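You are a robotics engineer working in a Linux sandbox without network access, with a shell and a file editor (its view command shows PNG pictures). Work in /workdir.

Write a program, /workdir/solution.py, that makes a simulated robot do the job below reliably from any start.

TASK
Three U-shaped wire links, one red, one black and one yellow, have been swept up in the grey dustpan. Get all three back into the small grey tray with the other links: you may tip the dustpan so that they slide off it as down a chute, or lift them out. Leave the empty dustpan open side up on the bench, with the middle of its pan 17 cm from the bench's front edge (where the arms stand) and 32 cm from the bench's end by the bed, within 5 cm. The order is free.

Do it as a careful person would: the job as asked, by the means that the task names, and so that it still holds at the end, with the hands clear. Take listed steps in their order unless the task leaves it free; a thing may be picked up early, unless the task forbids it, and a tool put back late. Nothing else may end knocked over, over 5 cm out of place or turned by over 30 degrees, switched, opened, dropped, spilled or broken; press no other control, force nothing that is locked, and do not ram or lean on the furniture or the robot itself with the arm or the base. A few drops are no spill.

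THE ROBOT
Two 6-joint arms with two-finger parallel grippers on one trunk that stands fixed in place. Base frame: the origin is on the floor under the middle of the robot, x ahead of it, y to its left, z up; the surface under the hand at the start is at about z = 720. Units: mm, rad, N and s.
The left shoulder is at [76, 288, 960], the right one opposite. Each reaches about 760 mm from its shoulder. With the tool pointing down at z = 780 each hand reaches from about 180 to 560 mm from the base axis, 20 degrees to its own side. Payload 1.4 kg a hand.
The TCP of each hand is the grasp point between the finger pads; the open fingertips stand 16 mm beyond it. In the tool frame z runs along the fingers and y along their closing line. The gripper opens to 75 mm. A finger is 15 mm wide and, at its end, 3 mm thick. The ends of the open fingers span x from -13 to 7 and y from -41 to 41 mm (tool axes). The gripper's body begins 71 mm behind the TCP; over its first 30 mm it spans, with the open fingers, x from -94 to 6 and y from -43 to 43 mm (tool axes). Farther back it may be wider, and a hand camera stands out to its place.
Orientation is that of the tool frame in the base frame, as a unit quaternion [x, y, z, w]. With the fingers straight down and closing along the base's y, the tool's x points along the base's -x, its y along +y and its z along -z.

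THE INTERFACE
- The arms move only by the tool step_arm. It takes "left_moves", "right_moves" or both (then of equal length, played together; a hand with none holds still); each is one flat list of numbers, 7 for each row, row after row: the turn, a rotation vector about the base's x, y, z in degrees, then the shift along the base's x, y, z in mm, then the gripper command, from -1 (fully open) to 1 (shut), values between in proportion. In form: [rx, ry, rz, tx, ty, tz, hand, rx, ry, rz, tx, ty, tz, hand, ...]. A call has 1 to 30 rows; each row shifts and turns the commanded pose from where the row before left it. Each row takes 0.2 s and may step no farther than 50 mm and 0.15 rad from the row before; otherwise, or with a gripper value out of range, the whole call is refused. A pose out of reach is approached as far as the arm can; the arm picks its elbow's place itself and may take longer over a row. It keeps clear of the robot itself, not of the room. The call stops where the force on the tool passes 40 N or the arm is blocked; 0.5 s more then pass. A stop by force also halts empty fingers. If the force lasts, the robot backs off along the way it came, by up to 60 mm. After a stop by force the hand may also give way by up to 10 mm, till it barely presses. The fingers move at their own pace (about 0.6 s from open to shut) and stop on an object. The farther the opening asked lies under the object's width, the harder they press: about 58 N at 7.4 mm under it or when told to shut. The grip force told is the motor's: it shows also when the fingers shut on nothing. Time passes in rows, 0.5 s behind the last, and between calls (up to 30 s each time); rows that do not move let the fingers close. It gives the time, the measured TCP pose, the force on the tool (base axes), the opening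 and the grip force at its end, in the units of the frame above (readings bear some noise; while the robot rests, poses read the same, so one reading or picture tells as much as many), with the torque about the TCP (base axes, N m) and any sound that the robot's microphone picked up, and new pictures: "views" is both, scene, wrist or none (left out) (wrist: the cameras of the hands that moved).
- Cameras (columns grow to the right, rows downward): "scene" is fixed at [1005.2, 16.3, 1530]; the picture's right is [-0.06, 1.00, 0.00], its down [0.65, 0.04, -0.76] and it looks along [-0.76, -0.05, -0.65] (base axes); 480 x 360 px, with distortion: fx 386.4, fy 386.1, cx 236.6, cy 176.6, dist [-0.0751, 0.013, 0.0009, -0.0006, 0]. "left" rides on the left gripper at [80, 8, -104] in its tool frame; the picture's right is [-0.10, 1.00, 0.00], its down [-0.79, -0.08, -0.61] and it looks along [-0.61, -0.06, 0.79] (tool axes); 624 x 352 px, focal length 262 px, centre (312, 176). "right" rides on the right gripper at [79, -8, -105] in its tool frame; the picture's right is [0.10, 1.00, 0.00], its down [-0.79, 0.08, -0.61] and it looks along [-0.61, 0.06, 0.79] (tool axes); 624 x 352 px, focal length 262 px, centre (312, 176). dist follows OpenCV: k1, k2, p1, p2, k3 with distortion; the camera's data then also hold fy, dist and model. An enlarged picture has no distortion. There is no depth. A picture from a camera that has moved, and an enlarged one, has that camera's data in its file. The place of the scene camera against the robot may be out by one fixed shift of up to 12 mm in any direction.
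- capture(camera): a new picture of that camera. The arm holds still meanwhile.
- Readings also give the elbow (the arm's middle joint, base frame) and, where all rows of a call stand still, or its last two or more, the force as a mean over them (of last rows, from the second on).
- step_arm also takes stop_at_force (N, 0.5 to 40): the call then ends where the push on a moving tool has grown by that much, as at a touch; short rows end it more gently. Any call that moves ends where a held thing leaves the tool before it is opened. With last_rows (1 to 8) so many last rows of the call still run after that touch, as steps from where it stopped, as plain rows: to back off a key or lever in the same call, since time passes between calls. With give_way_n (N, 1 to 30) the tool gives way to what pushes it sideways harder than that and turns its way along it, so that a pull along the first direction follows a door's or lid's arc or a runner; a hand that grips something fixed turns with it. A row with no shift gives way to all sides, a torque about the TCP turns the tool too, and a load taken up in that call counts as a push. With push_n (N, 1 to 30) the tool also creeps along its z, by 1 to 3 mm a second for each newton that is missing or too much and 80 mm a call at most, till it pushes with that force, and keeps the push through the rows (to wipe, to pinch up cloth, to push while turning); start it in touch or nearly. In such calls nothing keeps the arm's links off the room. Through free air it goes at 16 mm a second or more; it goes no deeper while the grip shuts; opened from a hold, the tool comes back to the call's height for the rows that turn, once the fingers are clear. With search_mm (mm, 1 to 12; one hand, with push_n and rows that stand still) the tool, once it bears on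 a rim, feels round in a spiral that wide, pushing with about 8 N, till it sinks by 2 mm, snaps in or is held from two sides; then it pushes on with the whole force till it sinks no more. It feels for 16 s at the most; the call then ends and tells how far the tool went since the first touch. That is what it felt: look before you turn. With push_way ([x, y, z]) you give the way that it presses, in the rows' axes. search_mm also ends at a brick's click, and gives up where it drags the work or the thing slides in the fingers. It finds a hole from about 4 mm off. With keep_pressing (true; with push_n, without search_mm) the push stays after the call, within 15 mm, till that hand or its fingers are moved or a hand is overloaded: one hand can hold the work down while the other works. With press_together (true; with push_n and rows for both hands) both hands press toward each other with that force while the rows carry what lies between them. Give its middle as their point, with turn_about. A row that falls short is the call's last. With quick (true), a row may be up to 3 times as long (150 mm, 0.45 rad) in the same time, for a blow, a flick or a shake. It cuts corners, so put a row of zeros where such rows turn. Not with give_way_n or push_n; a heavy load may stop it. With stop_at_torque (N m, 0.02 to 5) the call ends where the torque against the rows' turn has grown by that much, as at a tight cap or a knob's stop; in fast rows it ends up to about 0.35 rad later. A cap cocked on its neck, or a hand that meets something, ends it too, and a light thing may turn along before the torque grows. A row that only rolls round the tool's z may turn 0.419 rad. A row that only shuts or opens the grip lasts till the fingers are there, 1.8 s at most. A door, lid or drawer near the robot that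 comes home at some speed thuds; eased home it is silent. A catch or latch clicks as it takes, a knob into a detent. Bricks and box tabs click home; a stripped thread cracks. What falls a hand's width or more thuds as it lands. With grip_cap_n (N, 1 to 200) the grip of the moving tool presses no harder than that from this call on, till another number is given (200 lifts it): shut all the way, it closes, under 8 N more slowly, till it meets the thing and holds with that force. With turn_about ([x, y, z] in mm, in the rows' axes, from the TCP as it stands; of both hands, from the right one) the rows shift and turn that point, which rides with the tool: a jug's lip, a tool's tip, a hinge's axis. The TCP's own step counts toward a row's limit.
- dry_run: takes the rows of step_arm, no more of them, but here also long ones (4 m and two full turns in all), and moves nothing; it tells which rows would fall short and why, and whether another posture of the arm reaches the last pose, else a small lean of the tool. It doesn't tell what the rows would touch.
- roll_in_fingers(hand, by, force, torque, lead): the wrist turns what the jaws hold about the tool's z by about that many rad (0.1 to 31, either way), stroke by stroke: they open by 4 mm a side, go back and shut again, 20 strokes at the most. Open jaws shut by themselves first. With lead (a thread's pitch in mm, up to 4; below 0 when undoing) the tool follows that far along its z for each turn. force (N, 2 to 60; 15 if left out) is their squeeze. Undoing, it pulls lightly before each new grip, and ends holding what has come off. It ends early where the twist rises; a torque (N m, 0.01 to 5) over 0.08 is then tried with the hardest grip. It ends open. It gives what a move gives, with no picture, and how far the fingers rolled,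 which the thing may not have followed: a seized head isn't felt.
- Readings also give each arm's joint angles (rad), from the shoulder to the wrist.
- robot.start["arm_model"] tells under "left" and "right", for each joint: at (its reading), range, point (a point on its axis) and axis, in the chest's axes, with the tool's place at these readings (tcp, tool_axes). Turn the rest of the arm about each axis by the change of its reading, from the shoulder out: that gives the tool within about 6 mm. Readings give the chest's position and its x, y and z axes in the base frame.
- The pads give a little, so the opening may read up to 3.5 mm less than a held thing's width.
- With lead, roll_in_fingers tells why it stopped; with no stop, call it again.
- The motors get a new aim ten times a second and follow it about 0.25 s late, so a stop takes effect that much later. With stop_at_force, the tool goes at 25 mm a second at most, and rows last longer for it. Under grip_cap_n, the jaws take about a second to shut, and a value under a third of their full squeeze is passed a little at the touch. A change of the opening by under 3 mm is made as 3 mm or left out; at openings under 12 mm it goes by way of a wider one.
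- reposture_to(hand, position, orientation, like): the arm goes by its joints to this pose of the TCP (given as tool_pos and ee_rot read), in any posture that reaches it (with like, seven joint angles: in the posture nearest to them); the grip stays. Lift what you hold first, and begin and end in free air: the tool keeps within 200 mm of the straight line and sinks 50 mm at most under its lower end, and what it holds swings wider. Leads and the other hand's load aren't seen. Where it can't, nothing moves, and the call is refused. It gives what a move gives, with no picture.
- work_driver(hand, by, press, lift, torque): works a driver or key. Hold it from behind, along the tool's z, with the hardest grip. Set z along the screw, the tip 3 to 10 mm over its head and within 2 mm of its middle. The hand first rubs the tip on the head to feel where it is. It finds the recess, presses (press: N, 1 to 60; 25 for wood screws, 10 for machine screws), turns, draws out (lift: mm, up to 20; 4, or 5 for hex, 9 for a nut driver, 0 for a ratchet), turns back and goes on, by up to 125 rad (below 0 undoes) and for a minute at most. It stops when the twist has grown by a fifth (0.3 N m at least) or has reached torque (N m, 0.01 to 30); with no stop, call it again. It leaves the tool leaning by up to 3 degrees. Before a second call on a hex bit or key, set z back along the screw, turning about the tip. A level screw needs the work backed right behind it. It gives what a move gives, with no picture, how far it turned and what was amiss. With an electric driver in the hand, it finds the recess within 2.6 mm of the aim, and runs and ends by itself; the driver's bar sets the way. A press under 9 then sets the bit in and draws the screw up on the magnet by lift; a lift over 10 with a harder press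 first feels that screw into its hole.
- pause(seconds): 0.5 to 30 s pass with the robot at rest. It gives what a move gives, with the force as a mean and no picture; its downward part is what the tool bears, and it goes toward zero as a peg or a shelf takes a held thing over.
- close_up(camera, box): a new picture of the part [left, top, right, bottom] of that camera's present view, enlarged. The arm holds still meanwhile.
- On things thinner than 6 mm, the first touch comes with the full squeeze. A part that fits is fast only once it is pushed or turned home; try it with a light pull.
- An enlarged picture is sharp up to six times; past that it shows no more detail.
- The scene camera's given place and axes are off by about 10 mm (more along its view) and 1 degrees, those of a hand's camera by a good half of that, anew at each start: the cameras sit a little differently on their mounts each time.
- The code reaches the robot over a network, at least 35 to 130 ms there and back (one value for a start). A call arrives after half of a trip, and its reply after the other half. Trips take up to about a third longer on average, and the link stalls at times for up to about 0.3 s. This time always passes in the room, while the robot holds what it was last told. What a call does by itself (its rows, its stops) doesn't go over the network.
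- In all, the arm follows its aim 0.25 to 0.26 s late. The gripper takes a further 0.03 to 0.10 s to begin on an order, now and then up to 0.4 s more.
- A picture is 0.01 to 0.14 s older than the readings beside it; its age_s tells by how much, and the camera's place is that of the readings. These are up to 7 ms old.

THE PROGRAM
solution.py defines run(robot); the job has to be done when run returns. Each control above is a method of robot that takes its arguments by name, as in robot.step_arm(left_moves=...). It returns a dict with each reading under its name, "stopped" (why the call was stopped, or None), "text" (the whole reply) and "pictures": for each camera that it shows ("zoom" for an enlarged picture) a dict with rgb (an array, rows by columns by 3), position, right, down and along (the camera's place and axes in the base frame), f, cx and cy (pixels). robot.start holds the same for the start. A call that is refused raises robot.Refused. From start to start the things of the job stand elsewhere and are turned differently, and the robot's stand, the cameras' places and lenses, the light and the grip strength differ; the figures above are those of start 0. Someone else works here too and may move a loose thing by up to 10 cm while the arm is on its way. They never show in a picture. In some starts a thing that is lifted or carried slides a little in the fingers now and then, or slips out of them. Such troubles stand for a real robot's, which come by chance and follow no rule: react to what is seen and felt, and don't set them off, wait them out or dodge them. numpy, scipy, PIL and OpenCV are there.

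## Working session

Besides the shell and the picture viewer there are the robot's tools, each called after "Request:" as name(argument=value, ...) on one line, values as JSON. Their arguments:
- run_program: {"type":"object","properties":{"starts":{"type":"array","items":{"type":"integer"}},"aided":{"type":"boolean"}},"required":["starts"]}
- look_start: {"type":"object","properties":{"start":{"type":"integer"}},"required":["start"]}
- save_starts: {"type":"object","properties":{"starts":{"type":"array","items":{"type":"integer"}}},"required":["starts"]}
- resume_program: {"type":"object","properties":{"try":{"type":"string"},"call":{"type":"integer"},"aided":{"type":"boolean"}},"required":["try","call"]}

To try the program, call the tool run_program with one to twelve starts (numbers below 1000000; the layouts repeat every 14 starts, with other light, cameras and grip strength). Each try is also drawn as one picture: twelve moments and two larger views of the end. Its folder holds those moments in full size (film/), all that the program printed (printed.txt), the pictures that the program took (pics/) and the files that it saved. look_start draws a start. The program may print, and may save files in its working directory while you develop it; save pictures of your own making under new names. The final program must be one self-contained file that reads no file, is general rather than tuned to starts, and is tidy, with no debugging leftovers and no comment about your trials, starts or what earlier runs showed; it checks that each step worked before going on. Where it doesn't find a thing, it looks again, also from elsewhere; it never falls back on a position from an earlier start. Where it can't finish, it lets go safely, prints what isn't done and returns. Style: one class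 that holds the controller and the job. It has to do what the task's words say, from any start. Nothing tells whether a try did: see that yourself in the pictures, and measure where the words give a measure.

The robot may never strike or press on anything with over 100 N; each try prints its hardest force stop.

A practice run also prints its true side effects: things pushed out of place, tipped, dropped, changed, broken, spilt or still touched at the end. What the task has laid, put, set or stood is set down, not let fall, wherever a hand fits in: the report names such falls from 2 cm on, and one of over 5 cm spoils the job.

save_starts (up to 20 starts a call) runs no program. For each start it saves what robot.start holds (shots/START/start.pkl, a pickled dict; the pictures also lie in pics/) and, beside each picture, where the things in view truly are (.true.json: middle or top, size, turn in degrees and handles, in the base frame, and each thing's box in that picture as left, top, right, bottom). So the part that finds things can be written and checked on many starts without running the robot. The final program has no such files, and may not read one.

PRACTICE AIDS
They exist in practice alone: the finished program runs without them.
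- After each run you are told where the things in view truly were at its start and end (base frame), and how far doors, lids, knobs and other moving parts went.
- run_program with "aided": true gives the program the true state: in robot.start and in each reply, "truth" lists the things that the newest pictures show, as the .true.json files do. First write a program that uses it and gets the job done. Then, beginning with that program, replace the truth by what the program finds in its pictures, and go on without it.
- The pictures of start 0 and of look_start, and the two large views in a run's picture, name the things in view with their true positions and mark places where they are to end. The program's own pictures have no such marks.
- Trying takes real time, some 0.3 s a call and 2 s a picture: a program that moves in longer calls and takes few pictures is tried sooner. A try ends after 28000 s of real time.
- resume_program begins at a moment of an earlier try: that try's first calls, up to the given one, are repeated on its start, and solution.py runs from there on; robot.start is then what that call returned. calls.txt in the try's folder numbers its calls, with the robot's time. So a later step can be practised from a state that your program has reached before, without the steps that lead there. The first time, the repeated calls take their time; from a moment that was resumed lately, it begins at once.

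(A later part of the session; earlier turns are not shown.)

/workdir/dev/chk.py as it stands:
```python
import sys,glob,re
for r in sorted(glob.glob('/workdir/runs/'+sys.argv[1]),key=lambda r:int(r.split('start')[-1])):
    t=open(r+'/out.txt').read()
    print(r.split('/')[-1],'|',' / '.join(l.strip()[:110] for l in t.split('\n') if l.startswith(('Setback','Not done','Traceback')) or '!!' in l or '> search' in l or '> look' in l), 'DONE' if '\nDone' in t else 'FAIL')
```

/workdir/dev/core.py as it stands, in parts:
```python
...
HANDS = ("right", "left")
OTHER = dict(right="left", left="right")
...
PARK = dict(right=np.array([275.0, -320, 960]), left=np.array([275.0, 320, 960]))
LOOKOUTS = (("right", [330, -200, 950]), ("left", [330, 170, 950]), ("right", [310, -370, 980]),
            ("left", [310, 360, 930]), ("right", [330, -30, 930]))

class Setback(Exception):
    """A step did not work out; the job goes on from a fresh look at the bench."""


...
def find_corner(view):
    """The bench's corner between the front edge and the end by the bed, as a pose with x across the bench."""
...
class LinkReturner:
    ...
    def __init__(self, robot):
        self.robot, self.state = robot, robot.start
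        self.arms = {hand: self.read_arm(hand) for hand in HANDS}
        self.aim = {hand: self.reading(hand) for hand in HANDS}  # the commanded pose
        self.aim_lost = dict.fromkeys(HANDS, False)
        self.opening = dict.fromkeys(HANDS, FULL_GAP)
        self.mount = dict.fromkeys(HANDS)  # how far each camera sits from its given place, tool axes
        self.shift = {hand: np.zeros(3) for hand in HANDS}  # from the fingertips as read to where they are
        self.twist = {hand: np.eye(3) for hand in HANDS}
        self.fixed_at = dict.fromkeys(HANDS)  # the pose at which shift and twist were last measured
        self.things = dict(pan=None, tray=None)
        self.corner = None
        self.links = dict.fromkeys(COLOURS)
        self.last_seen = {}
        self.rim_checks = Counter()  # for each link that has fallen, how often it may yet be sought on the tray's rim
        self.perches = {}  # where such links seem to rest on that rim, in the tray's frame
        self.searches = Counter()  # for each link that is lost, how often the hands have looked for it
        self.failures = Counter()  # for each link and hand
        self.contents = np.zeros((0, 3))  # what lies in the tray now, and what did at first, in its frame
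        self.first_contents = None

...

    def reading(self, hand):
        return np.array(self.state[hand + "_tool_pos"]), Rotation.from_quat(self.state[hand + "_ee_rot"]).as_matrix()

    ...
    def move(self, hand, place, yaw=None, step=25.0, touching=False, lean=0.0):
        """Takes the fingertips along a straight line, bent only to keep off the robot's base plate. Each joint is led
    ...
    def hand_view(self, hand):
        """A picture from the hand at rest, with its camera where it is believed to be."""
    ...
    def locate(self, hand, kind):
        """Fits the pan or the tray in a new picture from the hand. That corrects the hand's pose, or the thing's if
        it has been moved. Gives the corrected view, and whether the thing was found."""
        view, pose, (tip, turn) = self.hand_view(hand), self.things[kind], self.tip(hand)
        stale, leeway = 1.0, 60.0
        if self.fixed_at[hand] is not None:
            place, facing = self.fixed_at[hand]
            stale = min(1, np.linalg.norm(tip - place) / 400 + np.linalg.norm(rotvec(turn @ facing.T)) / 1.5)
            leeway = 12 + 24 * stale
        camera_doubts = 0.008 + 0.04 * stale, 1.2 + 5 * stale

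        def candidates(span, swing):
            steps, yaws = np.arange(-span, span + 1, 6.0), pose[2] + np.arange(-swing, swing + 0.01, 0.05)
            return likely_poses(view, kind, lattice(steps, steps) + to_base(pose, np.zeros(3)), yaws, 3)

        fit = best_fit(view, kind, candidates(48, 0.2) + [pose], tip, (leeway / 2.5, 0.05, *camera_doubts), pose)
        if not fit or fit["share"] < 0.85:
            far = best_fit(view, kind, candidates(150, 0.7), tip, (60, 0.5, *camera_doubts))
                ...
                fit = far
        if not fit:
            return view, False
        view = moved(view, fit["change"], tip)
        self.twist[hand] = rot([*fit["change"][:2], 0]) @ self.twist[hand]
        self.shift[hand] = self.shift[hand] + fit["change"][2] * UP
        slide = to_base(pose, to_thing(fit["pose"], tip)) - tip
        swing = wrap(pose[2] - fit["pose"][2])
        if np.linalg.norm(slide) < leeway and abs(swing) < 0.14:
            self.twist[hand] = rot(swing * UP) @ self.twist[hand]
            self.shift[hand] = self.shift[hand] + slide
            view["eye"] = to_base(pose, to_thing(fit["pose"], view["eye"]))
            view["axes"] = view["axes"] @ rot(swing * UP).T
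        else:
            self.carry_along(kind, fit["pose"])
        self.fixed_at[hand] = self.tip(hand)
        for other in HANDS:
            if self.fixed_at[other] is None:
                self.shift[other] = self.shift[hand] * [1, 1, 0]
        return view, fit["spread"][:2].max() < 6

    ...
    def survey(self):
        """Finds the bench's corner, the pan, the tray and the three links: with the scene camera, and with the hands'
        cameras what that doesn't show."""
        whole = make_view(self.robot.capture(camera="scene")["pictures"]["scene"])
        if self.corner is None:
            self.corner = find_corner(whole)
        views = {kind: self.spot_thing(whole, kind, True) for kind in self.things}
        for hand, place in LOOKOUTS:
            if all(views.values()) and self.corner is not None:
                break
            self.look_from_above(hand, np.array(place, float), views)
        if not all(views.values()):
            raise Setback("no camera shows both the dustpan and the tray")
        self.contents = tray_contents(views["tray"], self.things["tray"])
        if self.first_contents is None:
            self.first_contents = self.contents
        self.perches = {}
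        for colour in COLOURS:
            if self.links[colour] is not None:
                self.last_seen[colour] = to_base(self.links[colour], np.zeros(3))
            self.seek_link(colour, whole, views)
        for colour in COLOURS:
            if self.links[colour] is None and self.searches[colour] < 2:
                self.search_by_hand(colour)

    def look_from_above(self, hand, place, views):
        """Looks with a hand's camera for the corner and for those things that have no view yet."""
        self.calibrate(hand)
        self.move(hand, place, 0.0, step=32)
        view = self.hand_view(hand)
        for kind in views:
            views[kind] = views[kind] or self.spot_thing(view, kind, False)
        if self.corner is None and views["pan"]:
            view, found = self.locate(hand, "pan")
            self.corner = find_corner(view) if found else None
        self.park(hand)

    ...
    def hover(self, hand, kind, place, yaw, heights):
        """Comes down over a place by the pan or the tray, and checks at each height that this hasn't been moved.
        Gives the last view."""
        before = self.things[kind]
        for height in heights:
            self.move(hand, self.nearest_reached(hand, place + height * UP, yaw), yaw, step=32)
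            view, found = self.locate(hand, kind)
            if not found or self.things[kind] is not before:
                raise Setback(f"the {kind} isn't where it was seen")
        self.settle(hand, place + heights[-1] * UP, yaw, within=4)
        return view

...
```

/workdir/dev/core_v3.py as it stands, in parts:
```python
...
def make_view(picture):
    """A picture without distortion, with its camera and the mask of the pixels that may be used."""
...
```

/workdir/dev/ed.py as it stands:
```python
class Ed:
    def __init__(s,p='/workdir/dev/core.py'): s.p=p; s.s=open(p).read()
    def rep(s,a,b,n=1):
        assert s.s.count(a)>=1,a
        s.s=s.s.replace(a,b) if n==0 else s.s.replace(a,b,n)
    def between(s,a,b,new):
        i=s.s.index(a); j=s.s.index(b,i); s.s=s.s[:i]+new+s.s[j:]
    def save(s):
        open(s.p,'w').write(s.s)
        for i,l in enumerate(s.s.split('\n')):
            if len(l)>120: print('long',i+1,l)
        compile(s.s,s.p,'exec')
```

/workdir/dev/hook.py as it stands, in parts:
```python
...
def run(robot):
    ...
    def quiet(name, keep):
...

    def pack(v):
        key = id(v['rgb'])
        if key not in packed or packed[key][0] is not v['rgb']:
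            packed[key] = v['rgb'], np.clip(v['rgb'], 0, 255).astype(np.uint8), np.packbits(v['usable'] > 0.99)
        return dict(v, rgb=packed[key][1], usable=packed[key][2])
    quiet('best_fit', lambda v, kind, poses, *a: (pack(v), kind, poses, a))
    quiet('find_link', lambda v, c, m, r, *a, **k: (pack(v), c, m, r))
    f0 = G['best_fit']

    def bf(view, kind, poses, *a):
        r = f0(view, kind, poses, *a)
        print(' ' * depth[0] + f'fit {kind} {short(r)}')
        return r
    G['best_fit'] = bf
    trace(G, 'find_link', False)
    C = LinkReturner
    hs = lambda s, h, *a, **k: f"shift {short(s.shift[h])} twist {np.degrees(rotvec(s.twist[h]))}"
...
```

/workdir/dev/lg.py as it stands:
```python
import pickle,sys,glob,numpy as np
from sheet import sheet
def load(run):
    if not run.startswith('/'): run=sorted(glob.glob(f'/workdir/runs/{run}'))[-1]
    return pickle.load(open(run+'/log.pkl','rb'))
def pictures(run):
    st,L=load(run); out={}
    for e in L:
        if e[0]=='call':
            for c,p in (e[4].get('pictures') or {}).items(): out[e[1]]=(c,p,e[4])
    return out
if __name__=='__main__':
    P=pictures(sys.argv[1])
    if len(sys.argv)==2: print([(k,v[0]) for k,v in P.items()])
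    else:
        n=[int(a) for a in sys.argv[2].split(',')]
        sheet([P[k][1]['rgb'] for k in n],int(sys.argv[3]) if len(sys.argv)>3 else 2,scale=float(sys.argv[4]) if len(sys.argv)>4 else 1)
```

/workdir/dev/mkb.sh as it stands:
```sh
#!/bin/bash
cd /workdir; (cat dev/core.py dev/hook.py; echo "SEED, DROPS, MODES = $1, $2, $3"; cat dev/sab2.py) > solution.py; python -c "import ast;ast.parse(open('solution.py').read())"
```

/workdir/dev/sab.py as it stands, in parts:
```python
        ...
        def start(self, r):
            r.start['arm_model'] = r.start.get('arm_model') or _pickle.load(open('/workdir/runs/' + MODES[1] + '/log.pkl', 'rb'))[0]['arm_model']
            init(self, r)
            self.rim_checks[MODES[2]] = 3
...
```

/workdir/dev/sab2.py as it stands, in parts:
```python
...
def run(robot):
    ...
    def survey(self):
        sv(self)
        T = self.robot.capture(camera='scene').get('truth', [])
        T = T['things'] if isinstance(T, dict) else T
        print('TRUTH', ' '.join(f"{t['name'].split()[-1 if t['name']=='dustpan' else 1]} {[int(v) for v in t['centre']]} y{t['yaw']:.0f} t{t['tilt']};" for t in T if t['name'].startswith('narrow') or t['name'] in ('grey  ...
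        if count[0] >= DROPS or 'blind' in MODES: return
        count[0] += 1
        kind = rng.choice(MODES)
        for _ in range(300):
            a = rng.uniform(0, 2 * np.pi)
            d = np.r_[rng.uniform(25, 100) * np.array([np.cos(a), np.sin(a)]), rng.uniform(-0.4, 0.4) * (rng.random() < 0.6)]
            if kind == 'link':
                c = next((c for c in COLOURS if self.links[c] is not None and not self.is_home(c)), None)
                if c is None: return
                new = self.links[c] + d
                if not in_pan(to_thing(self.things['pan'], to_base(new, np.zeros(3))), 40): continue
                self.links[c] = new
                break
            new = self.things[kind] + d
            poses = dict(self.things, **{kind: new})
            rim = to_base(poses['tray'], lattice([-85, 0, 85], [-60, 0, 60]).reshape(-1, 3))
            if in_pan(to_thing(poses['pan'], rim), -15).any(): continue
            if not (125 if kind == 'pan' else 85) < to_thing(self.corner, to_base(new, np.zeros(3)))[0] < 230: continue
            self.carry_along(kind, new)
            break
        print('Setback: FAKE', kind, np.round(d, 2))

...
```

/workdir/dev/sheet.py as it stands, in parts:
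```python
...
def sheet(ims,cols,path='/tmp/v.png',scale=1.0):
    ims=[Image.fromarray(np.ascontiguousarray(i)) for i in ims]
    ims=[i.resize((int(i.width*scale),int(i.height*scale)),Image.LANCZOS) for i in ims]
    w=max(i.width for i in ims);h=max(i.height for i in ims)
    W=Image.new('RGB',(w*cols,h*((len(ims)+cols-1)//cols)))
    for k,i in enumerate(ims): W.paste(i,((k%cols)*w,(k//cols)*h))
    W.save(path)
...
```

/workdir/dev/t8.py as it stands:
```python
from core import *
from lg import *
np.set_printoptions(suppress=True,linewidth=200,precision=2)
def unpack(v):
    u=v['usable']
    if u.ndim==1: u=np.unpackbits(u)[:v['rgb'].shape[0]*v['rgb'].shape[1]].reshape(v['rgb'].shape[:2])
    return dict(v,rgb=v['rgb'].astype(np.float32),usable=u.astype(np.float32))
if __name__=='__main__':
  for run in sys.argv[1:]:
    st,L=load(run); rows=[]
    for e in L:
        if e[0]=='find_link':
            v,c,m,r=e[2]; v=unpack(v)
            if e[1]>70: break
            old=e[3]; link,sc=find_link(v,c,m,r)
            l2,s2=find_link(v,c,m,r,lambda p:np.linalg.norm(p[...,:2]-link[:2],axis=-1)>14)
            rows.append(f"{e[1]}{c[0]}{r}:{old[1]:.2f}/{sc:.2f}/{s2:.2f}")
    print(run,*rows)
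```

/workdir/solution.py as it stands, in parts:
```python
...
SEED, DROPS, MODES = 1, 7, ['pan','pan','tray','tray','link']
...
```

```bash
cd /workdir/dev && python - <<'EOF'
from ed import Ed
e=Ed()
e.rep('''        self.shift = {hand: np.zeros(3) for hand in HANDS}  # from the fingertips as read to where they are
        self.twist = {hand: np.eye(3) for hand in HANDS}
        self.fixed_at = dict.fromkeys(HANDS)  # the pose at which shift and twist were last measured
''','''        self.shift, self.twist = {}, {}  # from the fingertips as read to where they are
        self.fixed_at = {}  # the pose at which shift and twist were last measured
        for hand in HANDS:
            self.forget_fix(hand)
''')
e.rep('''    def reading(self, hand):
''','''    def forget_fix(self, hand):
        self.shift[hand], self.twist[hand], self.fixed_at[hand] = np.zeros(3), np.eye(3), None

    def reading(self, hand):
''')
e.rep('''        stale, leeway = 1.0, 60.0
''','''        stale, leeway, swing_leeway = 1.0, 65.0, 0.2
''')
e.rep('''            leeway = 12 + 24 * stale
''','''            leeway, swing_leeway = 12 + 24 * stale, 0.14
''')
e.rep("abs(swing) < 0.14:","abs(swing) < swing_leeway:")
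e.rep('''        for other in HANDS:
            if self.fixed_at[other] is None:
                self.shift[other] = self.shift[hand] * [1, 1, 0]
''','''        if self.mount[OTHER[hand]] is None:
            self.shift[OTHER[hand]] = self.shift[hand] * [1, 1, 0]
''')
e.rep('''            if not found or self.things[kind] is not before:
                raise''','''            if not found or self.things[kind] is not before:
                self.forget_fix(hand)
                raise''')
e.save()
EOF
./mkb.sh 1 7 "['pan','pan','tray','tray','link']"
```

```text
(no output)
```

Request:
run_program(starts=[2], aided=true)

```text
start 2: the program ran to its end; ended at 341 s after 185 calls; force stops 0; side effects: none; picture: runs/020_start2/film.png
truly, at the start (base frame, mm): narrow red wire link middle [400.0, -74.0, 725.0], turned -90.0 degrees; grey link tray middle [275.0, 255.0, 731.0], turned 120.0 degrees; narrow black wire link middle [350.0, -54.0, 725.0], turned -90.0 degrees; narrow yellow wire link middle [300.0, -74.0, 725.0], turned -90.0 degrees; dustpan middle [350.0, -118.0, 752.0], turned 90.0 degrees; bench front top [300.0, 50.0, 720.0], turned -90.0 degrees; wide white wire link middle [326.0, 231.0, 725.0], turned -161.0 degrees; charging cable plug middle [458.0, 211.0, 723.0], turned -78.0 degrees; wide grey wire link middle [300.0, 277.0, 725.0], turned -138.0 degrees; breaker lever middle [588.0, 101.0, 779.0], turned to -22.0 degrees (shut -22.0, open 22.0); yellow feed lead middle [626.0, 113.0, 780.0]; white charging cable middle [451.0, 399.0, 749.0]; long-nose pliers middle [630.0, 198.0, 737.0], turned -8.0 degrees; green rocker switch middle [600.0, 9.0, 765.0], turned to -8.0 degrees (shut -8.0, open 8.0); long-nose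 pliers handle middle [623.0, 229.0, 737.0], turned to 4.0 degrees (shut 0.0, open 32.0); empty blister pack middle [553.0, 392.0, 725.0], turned -28.0 degrees
truly, at the end (base frame, mm): narrow red wire link middle [244.0, 282.0, 725.0], turned -61.0 degrees; grey link tray middle [275.0, 255.0, 731.0], turned 120.0 degrees; narrow black wire link middle [263.0, 242.0, 725.0], turned -61.0 degrees; narrow yellow wire link middle [286.0, 202.0, 725.0], turned -60.0 degrees; dustpan middle [336.0, -248.0, 752.0], turned 90.0 degrees; bench front top [300.0, 50.0, 720.0], turned -90.0 degrees; wide orange wire link middle [273.0, 322.0, 725.0], turned -115.0 degrees; wide grey wire link middle [300.0, 277.0, 725.0], turned -138.0 degrees; wide white wire link middle [326.0, 231.0, 725.0], turned -161.0 degrees; white charging cable middle [451.0, 399.0, 749.0]; charging cable plug middle [458.0, 211.0, 723.0], turned -78.0 degrees; white charger middle [490.0, 519.0, 771.0], turned -77.0 degrees; empty blister pack middle [553.0, 392.0, 725.0], turned -28.0 degrees; power strip middle [478.0, 572.0, 735.0], turned -77.0 degrees; black plug middle [471.0, 601.0, 759.0], turned -77.0 degrees; 8 cm straight yellow wire middle [570.0, -185.0, 732.0]
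truly, parts that move: breaker lever turns from -22 (shut) to 22 (open) degrees: -22 at the start, -22 to -22 on the way, -22 at the end; green rocker switch turns from -8 (shut) to 8 (open) degrees: -8 at the start, -8 to -8 on the way, -8 at the end; long-nose pliers handle turns from 0 (shut) to 32 (open) degrees: 4 at the start, 4 to 4 on the way, 4 at the end; power strip switch turns from -10 (shut) to 10 (open) degrees: 10 at the start, 10 to 10 on the way, 10 at the end; combination pliers handle turns from 0 (shut) to 32 (open) degrees: 0 at the start, 0 to 0 on the way, 0 at the end
Done: the three links lie in the tray and the dustpan stands in its place.
 calls 185 time 337.6
```

```bash
cd /workdir/dev && python chk.py '020_*' | sed 's/Setback: //g' | cut -c1-1500; ./mkb.sh 1 0 "['blind','pan','tray','corner']"
```

```text
020_start2 | FAKE pan [-34.6  22.4   0.3] / !! 19 stopped in row 11 (left hand): the held thing left the tool; the commanded pose is now the measured one  / the yellow link has slipped out of the left hand. / FAKE pan [-23.8  16.9  -0. ] / FAKE pan [ 5.6 31.4  0. ] / FAKE tray [43.  16.2 -0.3] / !! 81 stopped in row 5 (right hand): the held thing left the tool; the commanded pose is now the measured one  / the red link has slipped out of the right hand. / FAKE pan [ 21.6 -23.7   0.3] / FAKE tray [ 61.9 -29.2   0. ] / !! 118 stopped in row 12 (left hand): the held thing left the tool; the commanded pose is now the measured one / the red link has slipped out of the left hand. / FAKE pan [-32.4   1.3   0.2] DONE
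```

Request:
run_program(starts=[1,8], aided=true)

```text
start 1: the program ran to its end; ended at 59 s after 31 calls; force stops 0; side effects: none; picture: runs/021_start1/film.png
truly, at the start (base frame, mm): narrow red wire link middle [400.0, -124.0, 725.0], turned -90.0 degrees; grey link tray middle [316.0, 126.0, 731.0], turned -117.0 degrees; narrow black wire link middle [350.0, -104.0, 725.0], turned -90.0 degrees; narrow yellow wire link middle [300.0, -124.0, 725.0], turned -90.0 degrees; dustpan middle [350.0, -168.0, 752.0], turned 90.0 degrees; bench front top [300.0, 0.0, 720.0], turned -90.0 degrees; wide orange wire link middle [261.0, 88.0, 725.0], turned 8.0 degrees; wide grey wire link middle [284.0, 135.0, 725.0], turned -15.0 degrees; wide white wire link middle [308.0, 182.0, 725.0], turned -38.0 degrees; 8 cm straight yellow wire middle [570.0, -235.0, 732.0]; large cross-head screwdriver middle [671.0, -384.0, 733.0], turned 2.0 degrees; 8 cm gently bent dark blue wire middle [614.0, -231.0, 731.0]; charging cable plug middle [458.0, 161.0, 723.0], turned -78.0 degrees; combination pliers middle [662.0, -280.0, 737.0], turned -7.0 degrees; combination pliers handle middle [655.0, -265.0, 737.0], turned to 0.0 degrees (shut 0.0, open 32.0); 7 cm J-shaped black wire middle [648.0, -213.0, 735.0]
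truly, at the end (base frame, mm): narrow red wire link middle [400.0, -124.0, 725.0], turned -90.0 degrees; grey link tray middle [316.0, 126.0, 731.0], turned -117.0 degrees; narrow black wire link middle [350.0, -104.0, 725.0], turned -90.0 degrees; narrow yellow wire link middle [300.0, -124.0, 725.0], turned -90.0 degrees; dustpan middle [350.0, -168.0, 752.0], turned 90.0 degrees; bench front top [300.0, 0.0, 720.0], turned -90.0 degrees; white charging cable middle [451.0, 349.0, 749.0]; wide white wire link middle [308.0, 182.0, 725.0], turned -38.0 degrees; wide grey wire link middle [284.0, 135.0, 725.0], turned -15.0 degrees; white charger middle [490.0, 469.0, 771.0], turned -77.0 degrees; charging cable plug middle [458.0, 161.0, 723.0], turned -78.0 degrees; wide orange wire link middle [261.0, 88.0, 725.0], turned 8.0 degrees; empty blister pack middle [553.0, 342.0, 725.0], turned -28.0 degrees; black plug middle [471.0, 551.0, 759.0], turned -77.0 degrees; power strip middle [478.0, 522.0, 735.0], turned -77.0 degrees; black lamp cord middle [296.0, 601.0, 738.0]
truly, parts that move: combination pliers handle turns from 0 (shut) to 32 (open) degrees: 0 at the start, 0 to 0 on the way, 0 at the end; breaker lever turns from -22 (shut) to 22 (open) degrees: -22 at the start, -22 to -22 on the way, -22 at the end; green rocker switch turns from -8 (shut) to 8 (open) degrees: -8 at the start, -8 to -8 on the way, -8 at the end; long-nose pliers handle turns from 0 (shut) to 32 (open) degrees: 4 at the start, 4 to 4 on the way, 4 at the end; power strip switch turns from -10 (shut) to 10 (open) degrees: 10 at the start, 10 to 10 on the way, 10 at the end
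Traceback (most recent call last):

start 8: the program ran to its end; ended at 59 s after 31 calls; force stops 0; side effects: none; picture: runs/021_start8/film.png
truly, at the start (base frame, mm): narrow red wire link middle [450.0, -73.0, 725.0], turned -90.0 degrees; grey link tray middle [329.0, 199.0, 731.0], turned 47.0 degrees; narrow black wire link middle [400.0, -54.0, 725.0], turned -90.0 degrees; narrow yellow wire link middle [350.0, -73.0, 725.0], turned -90.0 degrees; dustpan middle [400.0, -118.0, 752.0], turned 90.0 degrees; bench front top [350.0, 50.0, 720.0], turned -90.0 degrees; wide white wire link middle [322.0, 143.0, 725.0], turned 127.0 degrees; wide grey wire link middle [357.0, 182.0, 725.0], turned 149.0 degrees; 8 cm straight yellow wire middle [620.0, -185.0, 732.0]; wide orange wire link middle [392.0, 221.0, 725.0], turned 172.0 degrees; right bench drawer middle [443.0, -179.0, 618.0], slid to 0.0 (shut 0.0, open 340.0); 8 cm gently bent dark blue wire middle [664.0, -181.0, 731.0]; large cross-head screwdriver middle [722.0, -334.0, 733.0], turned 2.0 degrees; charging cable plug middle [508.0, 212.0, 723.0], turned -78.0 degrees; 7 cm J-shaped black wire middle [698.0, -163.0, 735.0]; combination pliers middle [712.0, -230.0, 737.0], turned -7.0 degrees
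truly, at the end (base frame, mm): narrow red wire link middle [450.0, -73.0, 725.0], turned -90.0 degrees; grey link tray middle [329.0, 199.0, 731.0], turned 47.0 degrees; narrow black wire link middle [400.0, -54.0, 725.0], turned -90.0 degrees; narrow yellow wire link middle [350.0, -73.0, 725.0], turned -90.0 degrees; dustpan middle [400.0, -118.0, 752.0], turned 90.0 degrees; bench front top [350.0, 50.0, 720.0], turned -90.0 degrees; wide grey wire link middle [357.0, 182.0, 725.0], turned 149.0 degrees; wide orange wire link middle [392.0, 221.0, 725.0], turned 172.0 degrees; wide white wire link middle [322.0, 143.0, 725.0], turned 127.0 degrees; white charging cable middle [501.0, 399.0, 749.0]; charging cable plug middle [508.0, 212.0, 723.0], turned -78.0 degrees; white charger middle [540.0, 519.0, 771.0], turned -77.0 degrees; right bench drawer middle [443.0, -179.0, 618.0], slid to 0.0 (shut 0.0, open 340.0); black lamp cord middle [346.0, 651.0, 738.0]; empty blister pack middle [602.0, 392.0, 725.0], turned -28.0 degrees; 8 cm straight yellow wire middle [620.0, -185.0, 732.0]
truly, parts that move: right bench drawer slides from 0 (shut) to 340 (open) mm: 0 at the start, 0 to 0 on the way, 0 at the end; breaker lever turns from -22 (shut) to 22 (open) degrees: -22 at the start, -22 to -22 on the way, -22 at the end; green rocker switch turns from -8 (shut) to 8 (open) degrees: -8 at the start, -8 to -8 on the way, -8 at the end
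Traceback (most recent call last):
```

```bash
cd /workdir/dev; cut -c1-200 ../runs/021_start1/out.txt | tail -70
```

```text
move(left, [275.0 320.0 960.0], 0.00) -> None err [-1.4  1.  -1.9] F [-2.9 -2.  -2. ] gap 74.9 t 5.9 #2
> survey() #2
 > look_from_above(right, [330.0 -200.0 950.0], {pan: None, tray: None}) #3
   grip(right, 75.00) -> None gap 74.9 force 0.0 #4
   grip(right, 22.00) -> None gap 21.1 force 0.1 #6
  calibrate(right) -> None [-3.597 -4.478 6.695] #7
  move(right, [330.0 -200.0 950.0], 0.00) -> None err [-0.2  1.4  0.2] F [-6.2 -3.8 -3.2] gap 21.1 t 15.8 #8
  fit pan {pose: [343.6 -102.8 1.639], change: [0.030 0.020 4.998], share: 1.00, merit: 155.76, spread: [3.024 3.684 0.004 0.012 0.008 3.456]}
  fit tray {pose: [300.1 124.5 1.172], change: [0.029 0.004 1.705], share: 1.00, merit: 53.30, spread: [9.9 5.086 0.011 0.015 0.029 7.6]}
   fit pan {pose: [345.7 -105.5 1.638], change: [0.034 0.020 2.864], share: 1.00, merit: 156.08, spread: [2.506 2.559 0.004 0.014 0.008 3.679]}
  locate(right, pan) -> (<view>, True) shift [-3.309 1.125 2.864] twist [2.  1.2 0. ] #10
  move(right, [275.0 -320.0 960.0], 0.00) -> None err [-0.  -0.3  0.7] F [ 4.3 -0.2  2.2] gap 21.1 t 26.1 #11
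 look_from_above(right, [330.0 -200.0 950.0], {pan: <view>, tray: <view>}) -> None #11 cpu 6.5
 > look_from_above(left, [330.0 170.0 950.0], {pan: <view>, tray: <view>}) #11
   grip(left, 75.00) -> None gap 74.9 force 0.0 #12
   grip(left, 22.00) -> None gap 21.4 force 0.1 #14
  calibrate(left) -> None [4.592 4.028 2.593] #15
  move(left, [330.0 170.0 950.0], 0.00) -> None err [-0.  -1.3  0.4] F [-4.7  1.9 -2.3] gap 21.4 t 35.4 #16
   fit pan {pose: [345.6 -111.3 1.592], change: [-0.024 -0.007 0.608], share: 1.00, merit: 141.73, spread: [7.1 2.281 0.016 0.014 0.026 5.297]}
  locate(left, pan) -> (<view>, False) shift [-19.7 7.0 0.608] twist [-1.4 -0.4  2.7] #18
  move(left, [275.0 320.0 960.0], 0.00) -> None err [-1.5 -0.4  1.5] F [ 3.  -1.4  0.8] gap 21.4 t 39.6 #19
 look_from_above(left, [330.0 170.0 950.0], {pan: <view>, tray: <view>}) -> None #19
 > look_from_above(right, [310.0 -370.0 980.0], {pan: <view>, tray: <view>}) #19
  calibrate(right) -> None [-3.597 -4.478 6.695] #19
  move(right, [310.0 -370.0 980.0], 0.00) -> None err [ 0.6 -0.9 -0.7] F [-4.7  1.6 -3.3] gap 21.1 t 41.5 #20
   fit pan {pose: [329.9 -106.7 1.632], change: [0.015 -0.021 0.996], share: 1.00, merit: 183.16, spread: [1.700 1.513 0.004 0.006 0.005 2.966]}
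  locate(right, pan) -> (<view>, True) shift [10.8 3.358 3.860] twist [ 2.8 -0.   0.4] #22
  move(right, [275.0 -320.0 960.0], 0.00) -> None err [ 1.2  1.2 -0.3] F [ 5.1 -0.9  2.2] gap 21.1 t 45.3 #23
 look_from_above(right, [310.0 -370.0 980.0], {pan: <view>, tray: <view>}) -> None #23
 > look_from_above(left, [310.0 360.0 930.0], {pan: <view>, tray: <view>}) #23
  calibrate(left) -> None [4.592 4.028 2.593] #23
  move(left, [310.0 360.0 930.0], 0.00) -> None err [ 0.8  1.2 -1.2] F [-4.3 -0.6 -1.1] gap 21.4 t 46.9 #24
   fit pan {pose: [356.1 -106.2 1.659], change: [0.004 0.003 -0.946], share: 0.97, merit: 83.68, spread: [4.291 5.267 0.019 0.010 0.017 3.620]}
  locate(left, pan) -> (<view>, True) shift [-24.1 9.7 -0.338] twist [-1.2 -0.3  1.5] #26
  move(left, [275.0 320.0 960.0], 0.00) -> None err [-1.5  0.3  0.5] F [6.1 1.3 1.7] gap 21.4 t 50.5 #27
 look_from_above(left, [310.0 360.0 930.0], {pan: <view>, tray: <view>}) -> None #27
 > look_from_above(right, [330.0 -30.0 930.0], {pan: <view>, tray: <view>}) #27
  calibrate(right) -> None [-3.597 -4.478 6.695] #27
  move(right, [330.0 -30.0 930.0], 0.00) -> None err [-0.3 -0.6  0.5] F [-3.6 -3.4 -1.1] gap 21.1 t 54.0 #28
   fit pan {pose: [367.5 -98.7 1.647], change: [-0.040 0.036 0.573], share: 1.00, merit: 162.56, spread: [2.593 2.680 0.005 0.013 0.010 1.412]}
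  locate(right, pan) -> (<view>, True) shift [-13.8 -1.990 4.433] twist [ 0.5  2.  -0.1] #30
  move(right, [275.0 -320.0 960.0], 0.00) -> None err [-2.2 -1.9 -0.4] F [ 3.3  1.8 -0.7] gap 21.1 t 59.4 #31
 look_from_above(right, [330.0 -30.0 930.0], {pan: <view>, tray: <view>}) -> None #31
 find_link(<view>, yellow, [342.3 -104.3 723.5], 125, [342.3 -104.3 1.639], <(328, 2)>) -> ([293.3 -124.3 1.640], 0.93) #31
 find_link(<view>, yellow, [299.9 122.9 723.5], 90, [342.3 -104.3 1.639], <(328, 2)>) -> ([250.9 83.9 6.016], 0.06) #31
 find_link(<view>, black, [342.3 -104.3 723.5], 125, [342.3 -104.3 1.639], <(329, 2)>) -> ([342.3 -100.3 1.654], 0.79) #31
 find_link(<view>, black, [299.9 122.9 723.5], 90, [342.3 -104.3 1.639], <(329, 2)>) -> ([267.9 129.9 3.282], 0.22) #31
 find_link(<view>, red, [342.3 -104.3 723.5], 125, [342.3 -104.3 1.639], <(330, 2)>) -> ([394.3 -117.3 1.628], 0.66) #31
 find_link(<view>, red, [299.9 122.9 723.5], 90, [342.3 -104.3 1.639], <(330, 2)>) -> ([249.9 78.9 0.841], 0.10) #31
Traceback (most recent call last):
  File "solution.py", line 1242, in run
    job.run()
    ~~~~~~~^^
  File "solution.py", line 1132, in run
    self.survey()
    ~~~~~~~~~~~^^
  File "solution.py", line 1195, in g
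    r = f(*a, **k)
  File "solution.py", line 1262, in survey
    sv(self)
    ~~^^^^^^
  File "solution.py", line 722, in survey
    self.seek_link(colour, whole, views)
    ~~~~~~~~~~~~~~^^^^^^^^^^^^^^^^^^^^^^
  File "solution.py", line 759, in seek_link
    haunts = self.haunts(colour)
  File "solution.py", line 743, in haunts
    return [self.last_seen[colour]] * (colour in self.last_seen) + places
            ~~~~~~~~~~~~~~^^^^^^^^
KeyError: 'red'
```

```bash
cd /workdir/dev && python - <<'EOF'
from ed import Ed
e=Ed()
e.rep('''        return [self.last_seen[colour]] * (colour in self.last_seen) + places
''','''        return [self.last_seen[colour], *places] if colour in self.last_seen else places
''')
e.between('''LOOKOUTS = ''','''

class Setback''','''LOOKOUTS = (("right", [330, -200, 950], 0.0), ("left", [330, 170, 950], 0.0), ("right", [310, -300, 980], -1.5),
            ("left", [310, 330, 930], 0.0), ("right", [290, -380, 980], -1.5))
''')
e.rep('''        for hand, place in LOOKOUTS:''','''        for hand, place, yaw in LOOKOUTS:''')
e.rep('''np.array(place, float), views)''','''np.array(place, float), yaw, views)''')
e.rep('''def look_from_above(self, hand, place, views):''','''def look_from_above(self, hand, place, yaw, views):''')
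e.rep('''        self.move(hand, place, 0.0, step=32)
        view = self.hand_view(hand)
''','''        self.move(hand, place, yaw, step=32)
        view = self.hand_view(hand)
''')
e.rep('''        if self.corner is None and views["pan"]:
            view, found = self.locate(hand, "pan")
            self.corner = find_corner(view) if found else None
''','''        if self.corner is None and views["pan"]:
            self.corner = find_corner(self.locate(hand, "pan")[0])
''')
e.save()
e=Ed('/workdir/dev/hook.py')
e.rep('''    f0 = G['best_fit']
''','''    quiet('find_corner', lambda v: (pack(v),))
    f0 = G['best_fit']
''')
e.save()
e=Ed('/workdir/dev/sab2.py')
e.rep('''        sv(self)
''','''        sv(self)
        if 'once' in MODES: raise SystemError
''')
e.save()
EOF
./mkb.sh 1 0 "['blind','corner','once']"
```

```text
long 26                     print('   !!', ncall[0], r.get('stopped'), [l for l in r['text'].split('\n') if 'sound' in l or 'reach' in l])
long 56             print(' ' * depth[0] + f'{name}{short(shown)} -> {short(r)}' + (' ' + after(*a, **k) if after else '') + f' #{ncall[0]}' + (f' cpu {t:.1f}' if t > 1 else ''))
long 92     trace(C, 'move', True, lambda s, h, p, *a, **k: f"err {s.tip(h)[0] - p} F {np.array(s.state[h + '_contact_force'])} gap {s.gap(h)} t {s.state['time']}")
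long 94     trace(C, 'survey', True, lambda s: f"{short(s.things)} {short(s.links)} corner {short(s.corner)} contents {len(s.contents)} perches {short(s.perches)}", True)
long 107         print(''.join(l for l in open('out.txt') if l.startswith(('Done', 'Not done', 'Traceback')))[-500:], 'calls', ncall[0], 'time', job.state['time'] if job else None)
long 7     rng = np.random.default_rng(int(abs(robot.start['left_tool_pos'][0] * 1000 + robot.start['right_tool_pos'][1] * 10)) + SEED)
long 16         print('TRUTH', ' '.join(f"{t['name'].split()[-1 if t['name']=='dustpan' else 1]} {[int(v) for v in t['centre']]} y{t['yaw']:.0f} t{t['tilt']};" for t in T if t['name'].startswith('narrow') or t['name'] in ('grey link tray', 'dustpan')))
long 22             d = np.r_[rng.uniform(25, 100) * np.array([np.cos(a), np.sin(a)]), rng.uniform(-0.4, 0.4) * (rng.random() < 0.6)]
```

Request:
run_program(starts=[1,7], aided=true)

```text
start 1: the program ran to its end; ended at 66 s after 33 calls; force stops 0; side effects: none; picture: runs/022_start1/film.png
truly, at the start (base frame, mm): narrow red wire link middle [400.0, -124.0, 725.0], turned -90.0 degrees; grey link tray middle [316.0, 126.0, 731.0], turned -117.0 degrees; narrow black wire link middle [350.0, -104.0, 725.0], turned -90.0 degrees; narrow yellow wire link middle [300.0, -124.0, 725.0], turned -90.0 degrees; dustpan middle [350.0, -168.0, 752.0], turned 90.0 degrees; bench front top [300.0, 0.0, 720.0], turned -90.0 degrees; wide orange wire link middle [261.0, 88.0, 725.0], turned 8.0 degrees; wide grey wire link middle [284.0, 135.0, 725.0], turned -15.0 degrees; wide white wire link middle [308.0, 182.0, 725.0], turned -38.0 degrees; 8 cm straight yellow wire middle [570.0, -235.0, 732.0]; large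 cross-head screwdriver middle [671.0, -384.0, 733.0], turned 2.0 degrees; 8 cm gently bent dark blue wire middle [614.0, -231.0, 731.0]; charging cable plug middle [458.0, 161.0, 723.0], turned -78.0 degrees; combination pliers middle [662.0, -280.0, 737.0], turned -7.0 degrees; combination pliers handle middle [655.0, -265.0, 737.0], turned to 0.0 degrees (shut 0.0, open 32.0); 7 cm J-shaped black wire middle [648.0, -213.0, 735.0]
truly, at the end (base frame, mm): narrow red wire link middle [400.0, -124.0, 725.0], turned -90.0 degrees; grey link tray middle [316.0, 126.0, 731.0], turned -117.0 degrees; narrow black wire link middle [350.0, -104.0, 725.0], turned -90.0 degrees; narrow yellow wire link middle [300.0, -124.0, 725.0], turned -90.0 degrees; dustpan middle [350.0, -168.0, 752.0], turned 90.0 degrees; bench front top [300.0, 0.0, 720.0], turned -90.0 degrees; wide white wire link middle [308.0, 182.0, 725.0], turned -38.0 degrees; white charging cable middle [451.0, 349.0, 749.0]; wide grey wire link middle [284.0, 135.0, 725.0], turned -15.0 degrees; wide orange wire link middle [261.0, 88.0, 725.0], turned 8.0 degrees; white charger middle [490.0, 469.0, 771.0], turned -77.0 degrees; charging cable plug middle [458.0, 161.0, 723.0], turned -78.0 degrees; empty blister pack middle [553.0, 342.0, 725.0], turned -28.0 degrees; black plug middle [471.0, 551.0, 759.0], turned -77.0 degrees; black lamp cord middle [296.0, 601.0, 738.0]; power strip middle [478.0, 522.0, 735.0], turned -77.0 degrees
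truly, parts that move: combination pliers handle turns from 0 (shut) to 32 (open) degrees: 0 at the start, 0 to 0 on the way, 0 at the end; breaker lever turns from -22 (shut) to 22 (open) degrees: -22 at the start, -22 to -22 on the way, -22 at the end; green rocker switch turns from -8 (shut) to 8 (open) degrees: -8 at the start, -8 to -8 on the way, -8 at the end; long-nose pliers handle turns from 0 (shut) to 32 (open) degrees: 4 at the start, 4 to 4 on the way, 4 at the end
Traceback (most recent call last):

start 7: the program ran to its end; ended at 56 s after 32 calls; force stops 0; side effects: none; picture: runs/022_start7/film.png
truly, at the start (base frame, mm): narrow red wire link middle [400.0, -24.0, 725.0], turned -90.0 degrees; grey link tray middle [332.0, 282.0, 731.0], turned 9.0 degrees; narrow black wire link middle [350.0, -4.0, 725.0], turned -90.0 degrees; narrow yellow wire link middle [300.0, -24.0, 725.0], turned -90.0 degrees; dustpan middle [350.0, -68.0, 752.0], turned 90.0 degrees; bench front top [300.0, 100.0, 720.0], turned -90.0 degrees; wide white wire link middle [291.0, 243.0, 725.0], turned 88.0 degrees; wide grey wire link middle [343.0, 251.0, 725.0], turned 111.0 degrees; wide orange wire link middle [395.0, 260.0, 725.0], turned 134.0 degrees; charging cable plug middle [458.0, 261.0, 723.0], turned -78.0 degrees; breaker lever middle [588.0, 151.0, 779.0], turned to -22.0 degrees (shut -22.0, open 22.0); 8 cm straight yellow wire middle [570.0, -135.0, 732.0]; green rocker switch middle [600.0, 59.0, 765.0], turned to -8.0 degrees (shut -8.0, open 8.0); yellow feed lead middle [626.0, 163.0, 780.0]; red switch lead middle [608.0, 88.0, 752.0]; 8 cm gently bent dark blue wire middle [614.0, -131.0, 731.0]
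truly, at the end (base frame, mm): narrow red wire link middle [400.0, -24.0, 725.0], turned -90.0 degrees; grey link tray middle [332.0, 282.0, 731.0], turned 9.0 degrees; narrow black wire link middle [350.0, -4.0, 725.0], turned -90.0 degrees; narrow yellow wire link middle [300.0, -24.0, 725.0], turned -90.0 degrees; dustpan middle [350.0, -68.0, 752.0], turned 90.0 degrees; bench front top [300.0, 100.0, 720.0], turned -90.0 degrees; wide white wire link middle [291.0, 243.0, 725.0], turned 88.0 degrees; wide grey wire link middle [343.0, 251.0, 725.0], turned 111.0 degrees; wide orange wire link middle [395.0, 260.0, 725.0], turned 134.0 degrees; charging cable plug middle [458.0, 261.0, 723.0], turned -78.0 degrees; white charging cable middle [451.0, 449.0, 749.0]; empty blister pack middle [553.0, 442.0, 725.0], turned -28.0 degrees; breaker lever middle [588.0, 151.0, 779.0], turned to -22.0 degrees (shut -22.0, open 22.0); white charger middle [490.0, 569.0, 771.0], turned -77.0 degrees; pink plastic scrap middle [508.0, 518.0, 722.0], turned -30.0 degrees; large cross-head screwdriver middle [671.0, -284.0, 733.0], turned 2.0 degrees
truly, parts that move: breaker lever turns from -22 (shut) to 22 (open) degrees: -22 at the start, -22 to -22 on the way, -22 at the end; green rocker switch turns from -8 (shut) to 8 (open) degrees: -8 at the start, -8 to -8 on the way, -8 at the end
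Traceback (most recent call last):
```

```bash
cd /workdir/dev && cat > t18.py <<'EOF'
from t8 import *
ims=[]
for run in sys.argv[1:]:
    st,L=load(run)
    for e in L:
        if e[0]=='find_corner':
            v=unpack(e[2][0]); print(run,e[1],e[3],find_corner(v))
            if abs(v['axes'][2][1])>0.3 and v['eye'][2]<1300: ims.append(e[2][0]['rgb'])
sheet(ims,2)
EOF
python t18.py 022_start1 022_start7
```

```text
022_start1 3 None [ 168.7  -548.95    0.01]
022_start1 12 None None
022_start1 20 None None
022_start1 24 None None
022_start1 28 None None
022_start1 32 None None
022_start7 3 None [ 166.   -433.66    0.  ]
022_start7 12 None None
022_start7 20 None None
022_start7 24 None None
022_start7 27 None None
022_start7 31 None None
```

View /tmp/v.png

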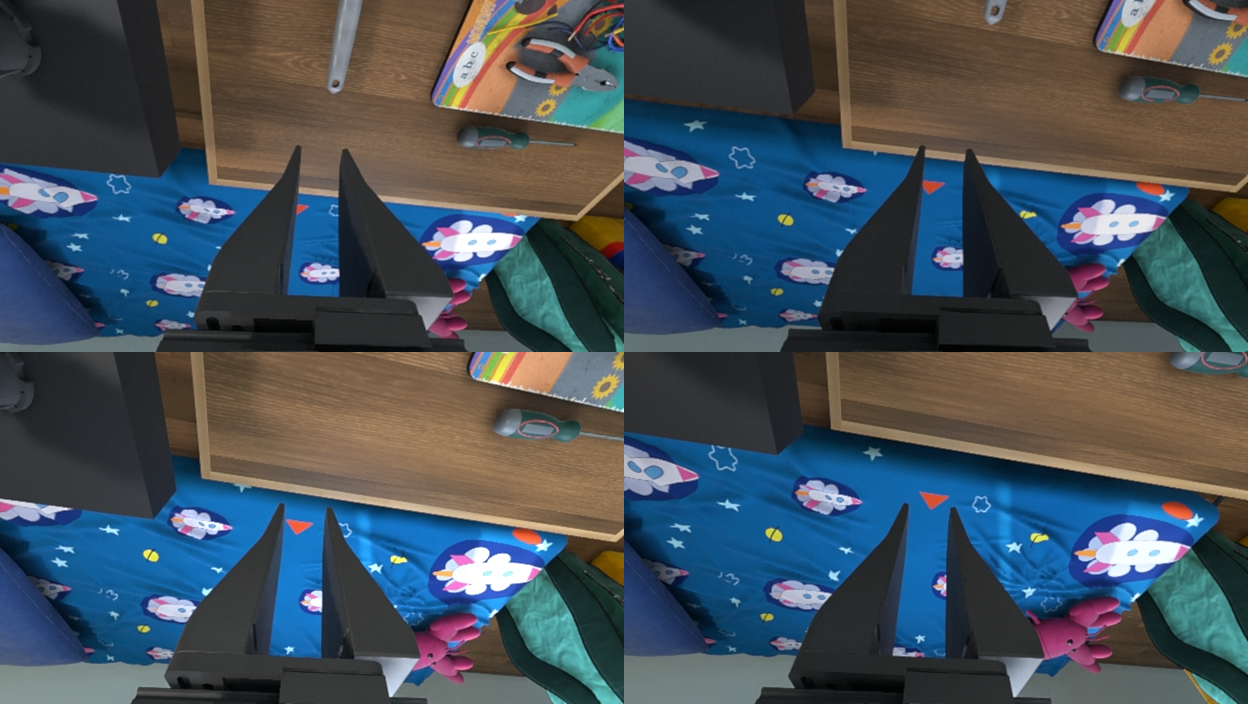

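```bash
cd /workdir/dev && python - <<'EOF'
from ed import Ed
e=Ed()
e.rep('''        score = ndimage.uniform_filter1d((ridge * (usable[:-14] & usable[14:] & wooden[7:-7])).mean(1), 3)
''','''        seen = usable[:-14] & usable[14:]
        score = ndimage.uniform_filter1d((ridge * (seen & wooden[7:-7])).sum(1) / np.maximum(seen.sum(1), 60), 3)
''')
e.between('''LOOKOUTS = ''','''

class Setback''','''LOOKOUTS = (("right", [330, -200, 950], 0.0), ("left", [330, 170, 950], 0.0), ("right", [310, -170, 980], -1.1),
            ("left", [310, 330, 930], 0.0), ("right", [310, -280, 980], -1.5))
''')
e.save()
EOF
python t18.py 022_start1 022_start7; ls ../shots | tr '\n' ' '; cat > t19.py <<'EOF'
from t8 import *
import core_v3,json
for d in sorted(glob.glob('/workdir/shots/*'),key=lambda d:int(d.split('/')[-1])):
    st=pickle.load(open(d+'/start.pkl','rb')); v=make_view(st['pictures']['scene'])
    a,b=core_v3.find_corner(v),find_corner(v)
    print(d.split('/')[-1], 'same' if np.allclose(a,b) else (a,b),end=' | ')
EOF
python t19.py
```

```text
022_start1 3 None [ 168.74 -551.69    0.01]
022_start1 12 None None
022_start1 20 None None
022_start1 24 None [ 163.26 -553.74   -0.01]
022_start1 28 None None
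022_start1 32 None [ 155.76 -546.38   -0.03]
022_start7 3 None [ 166.   -433.66    0.  ]
022_start7 12 None None
022_start7 20 None None
022_start7 24 None [ 156.05 -429.92   -0.03]
022_start7 27 None None
022_start7 31 None [ 166.82 -471.2     0.15]
0 1 10 11 12 13 2 3 4 5 6 7 8 9 0 same | 1 same | 2 same | 3 same | 4 (array([ 175.57, -572.73,    0.02]), array([ 175.52, -570.65,    0.02])) | 5 same | 6 same | 7 same | 8 (array([ 248.96, -504.71,   -0.01]), array([ 248.94, -506.12,   -0.01])) | 9 same | 10 same | 11 same | 12 same | 13 same | 
```

```bash
cd /workdir/dev && ./mkb.sh 1 0 "['blind','pan','tray','corner']"
```

```text
(no output)
```

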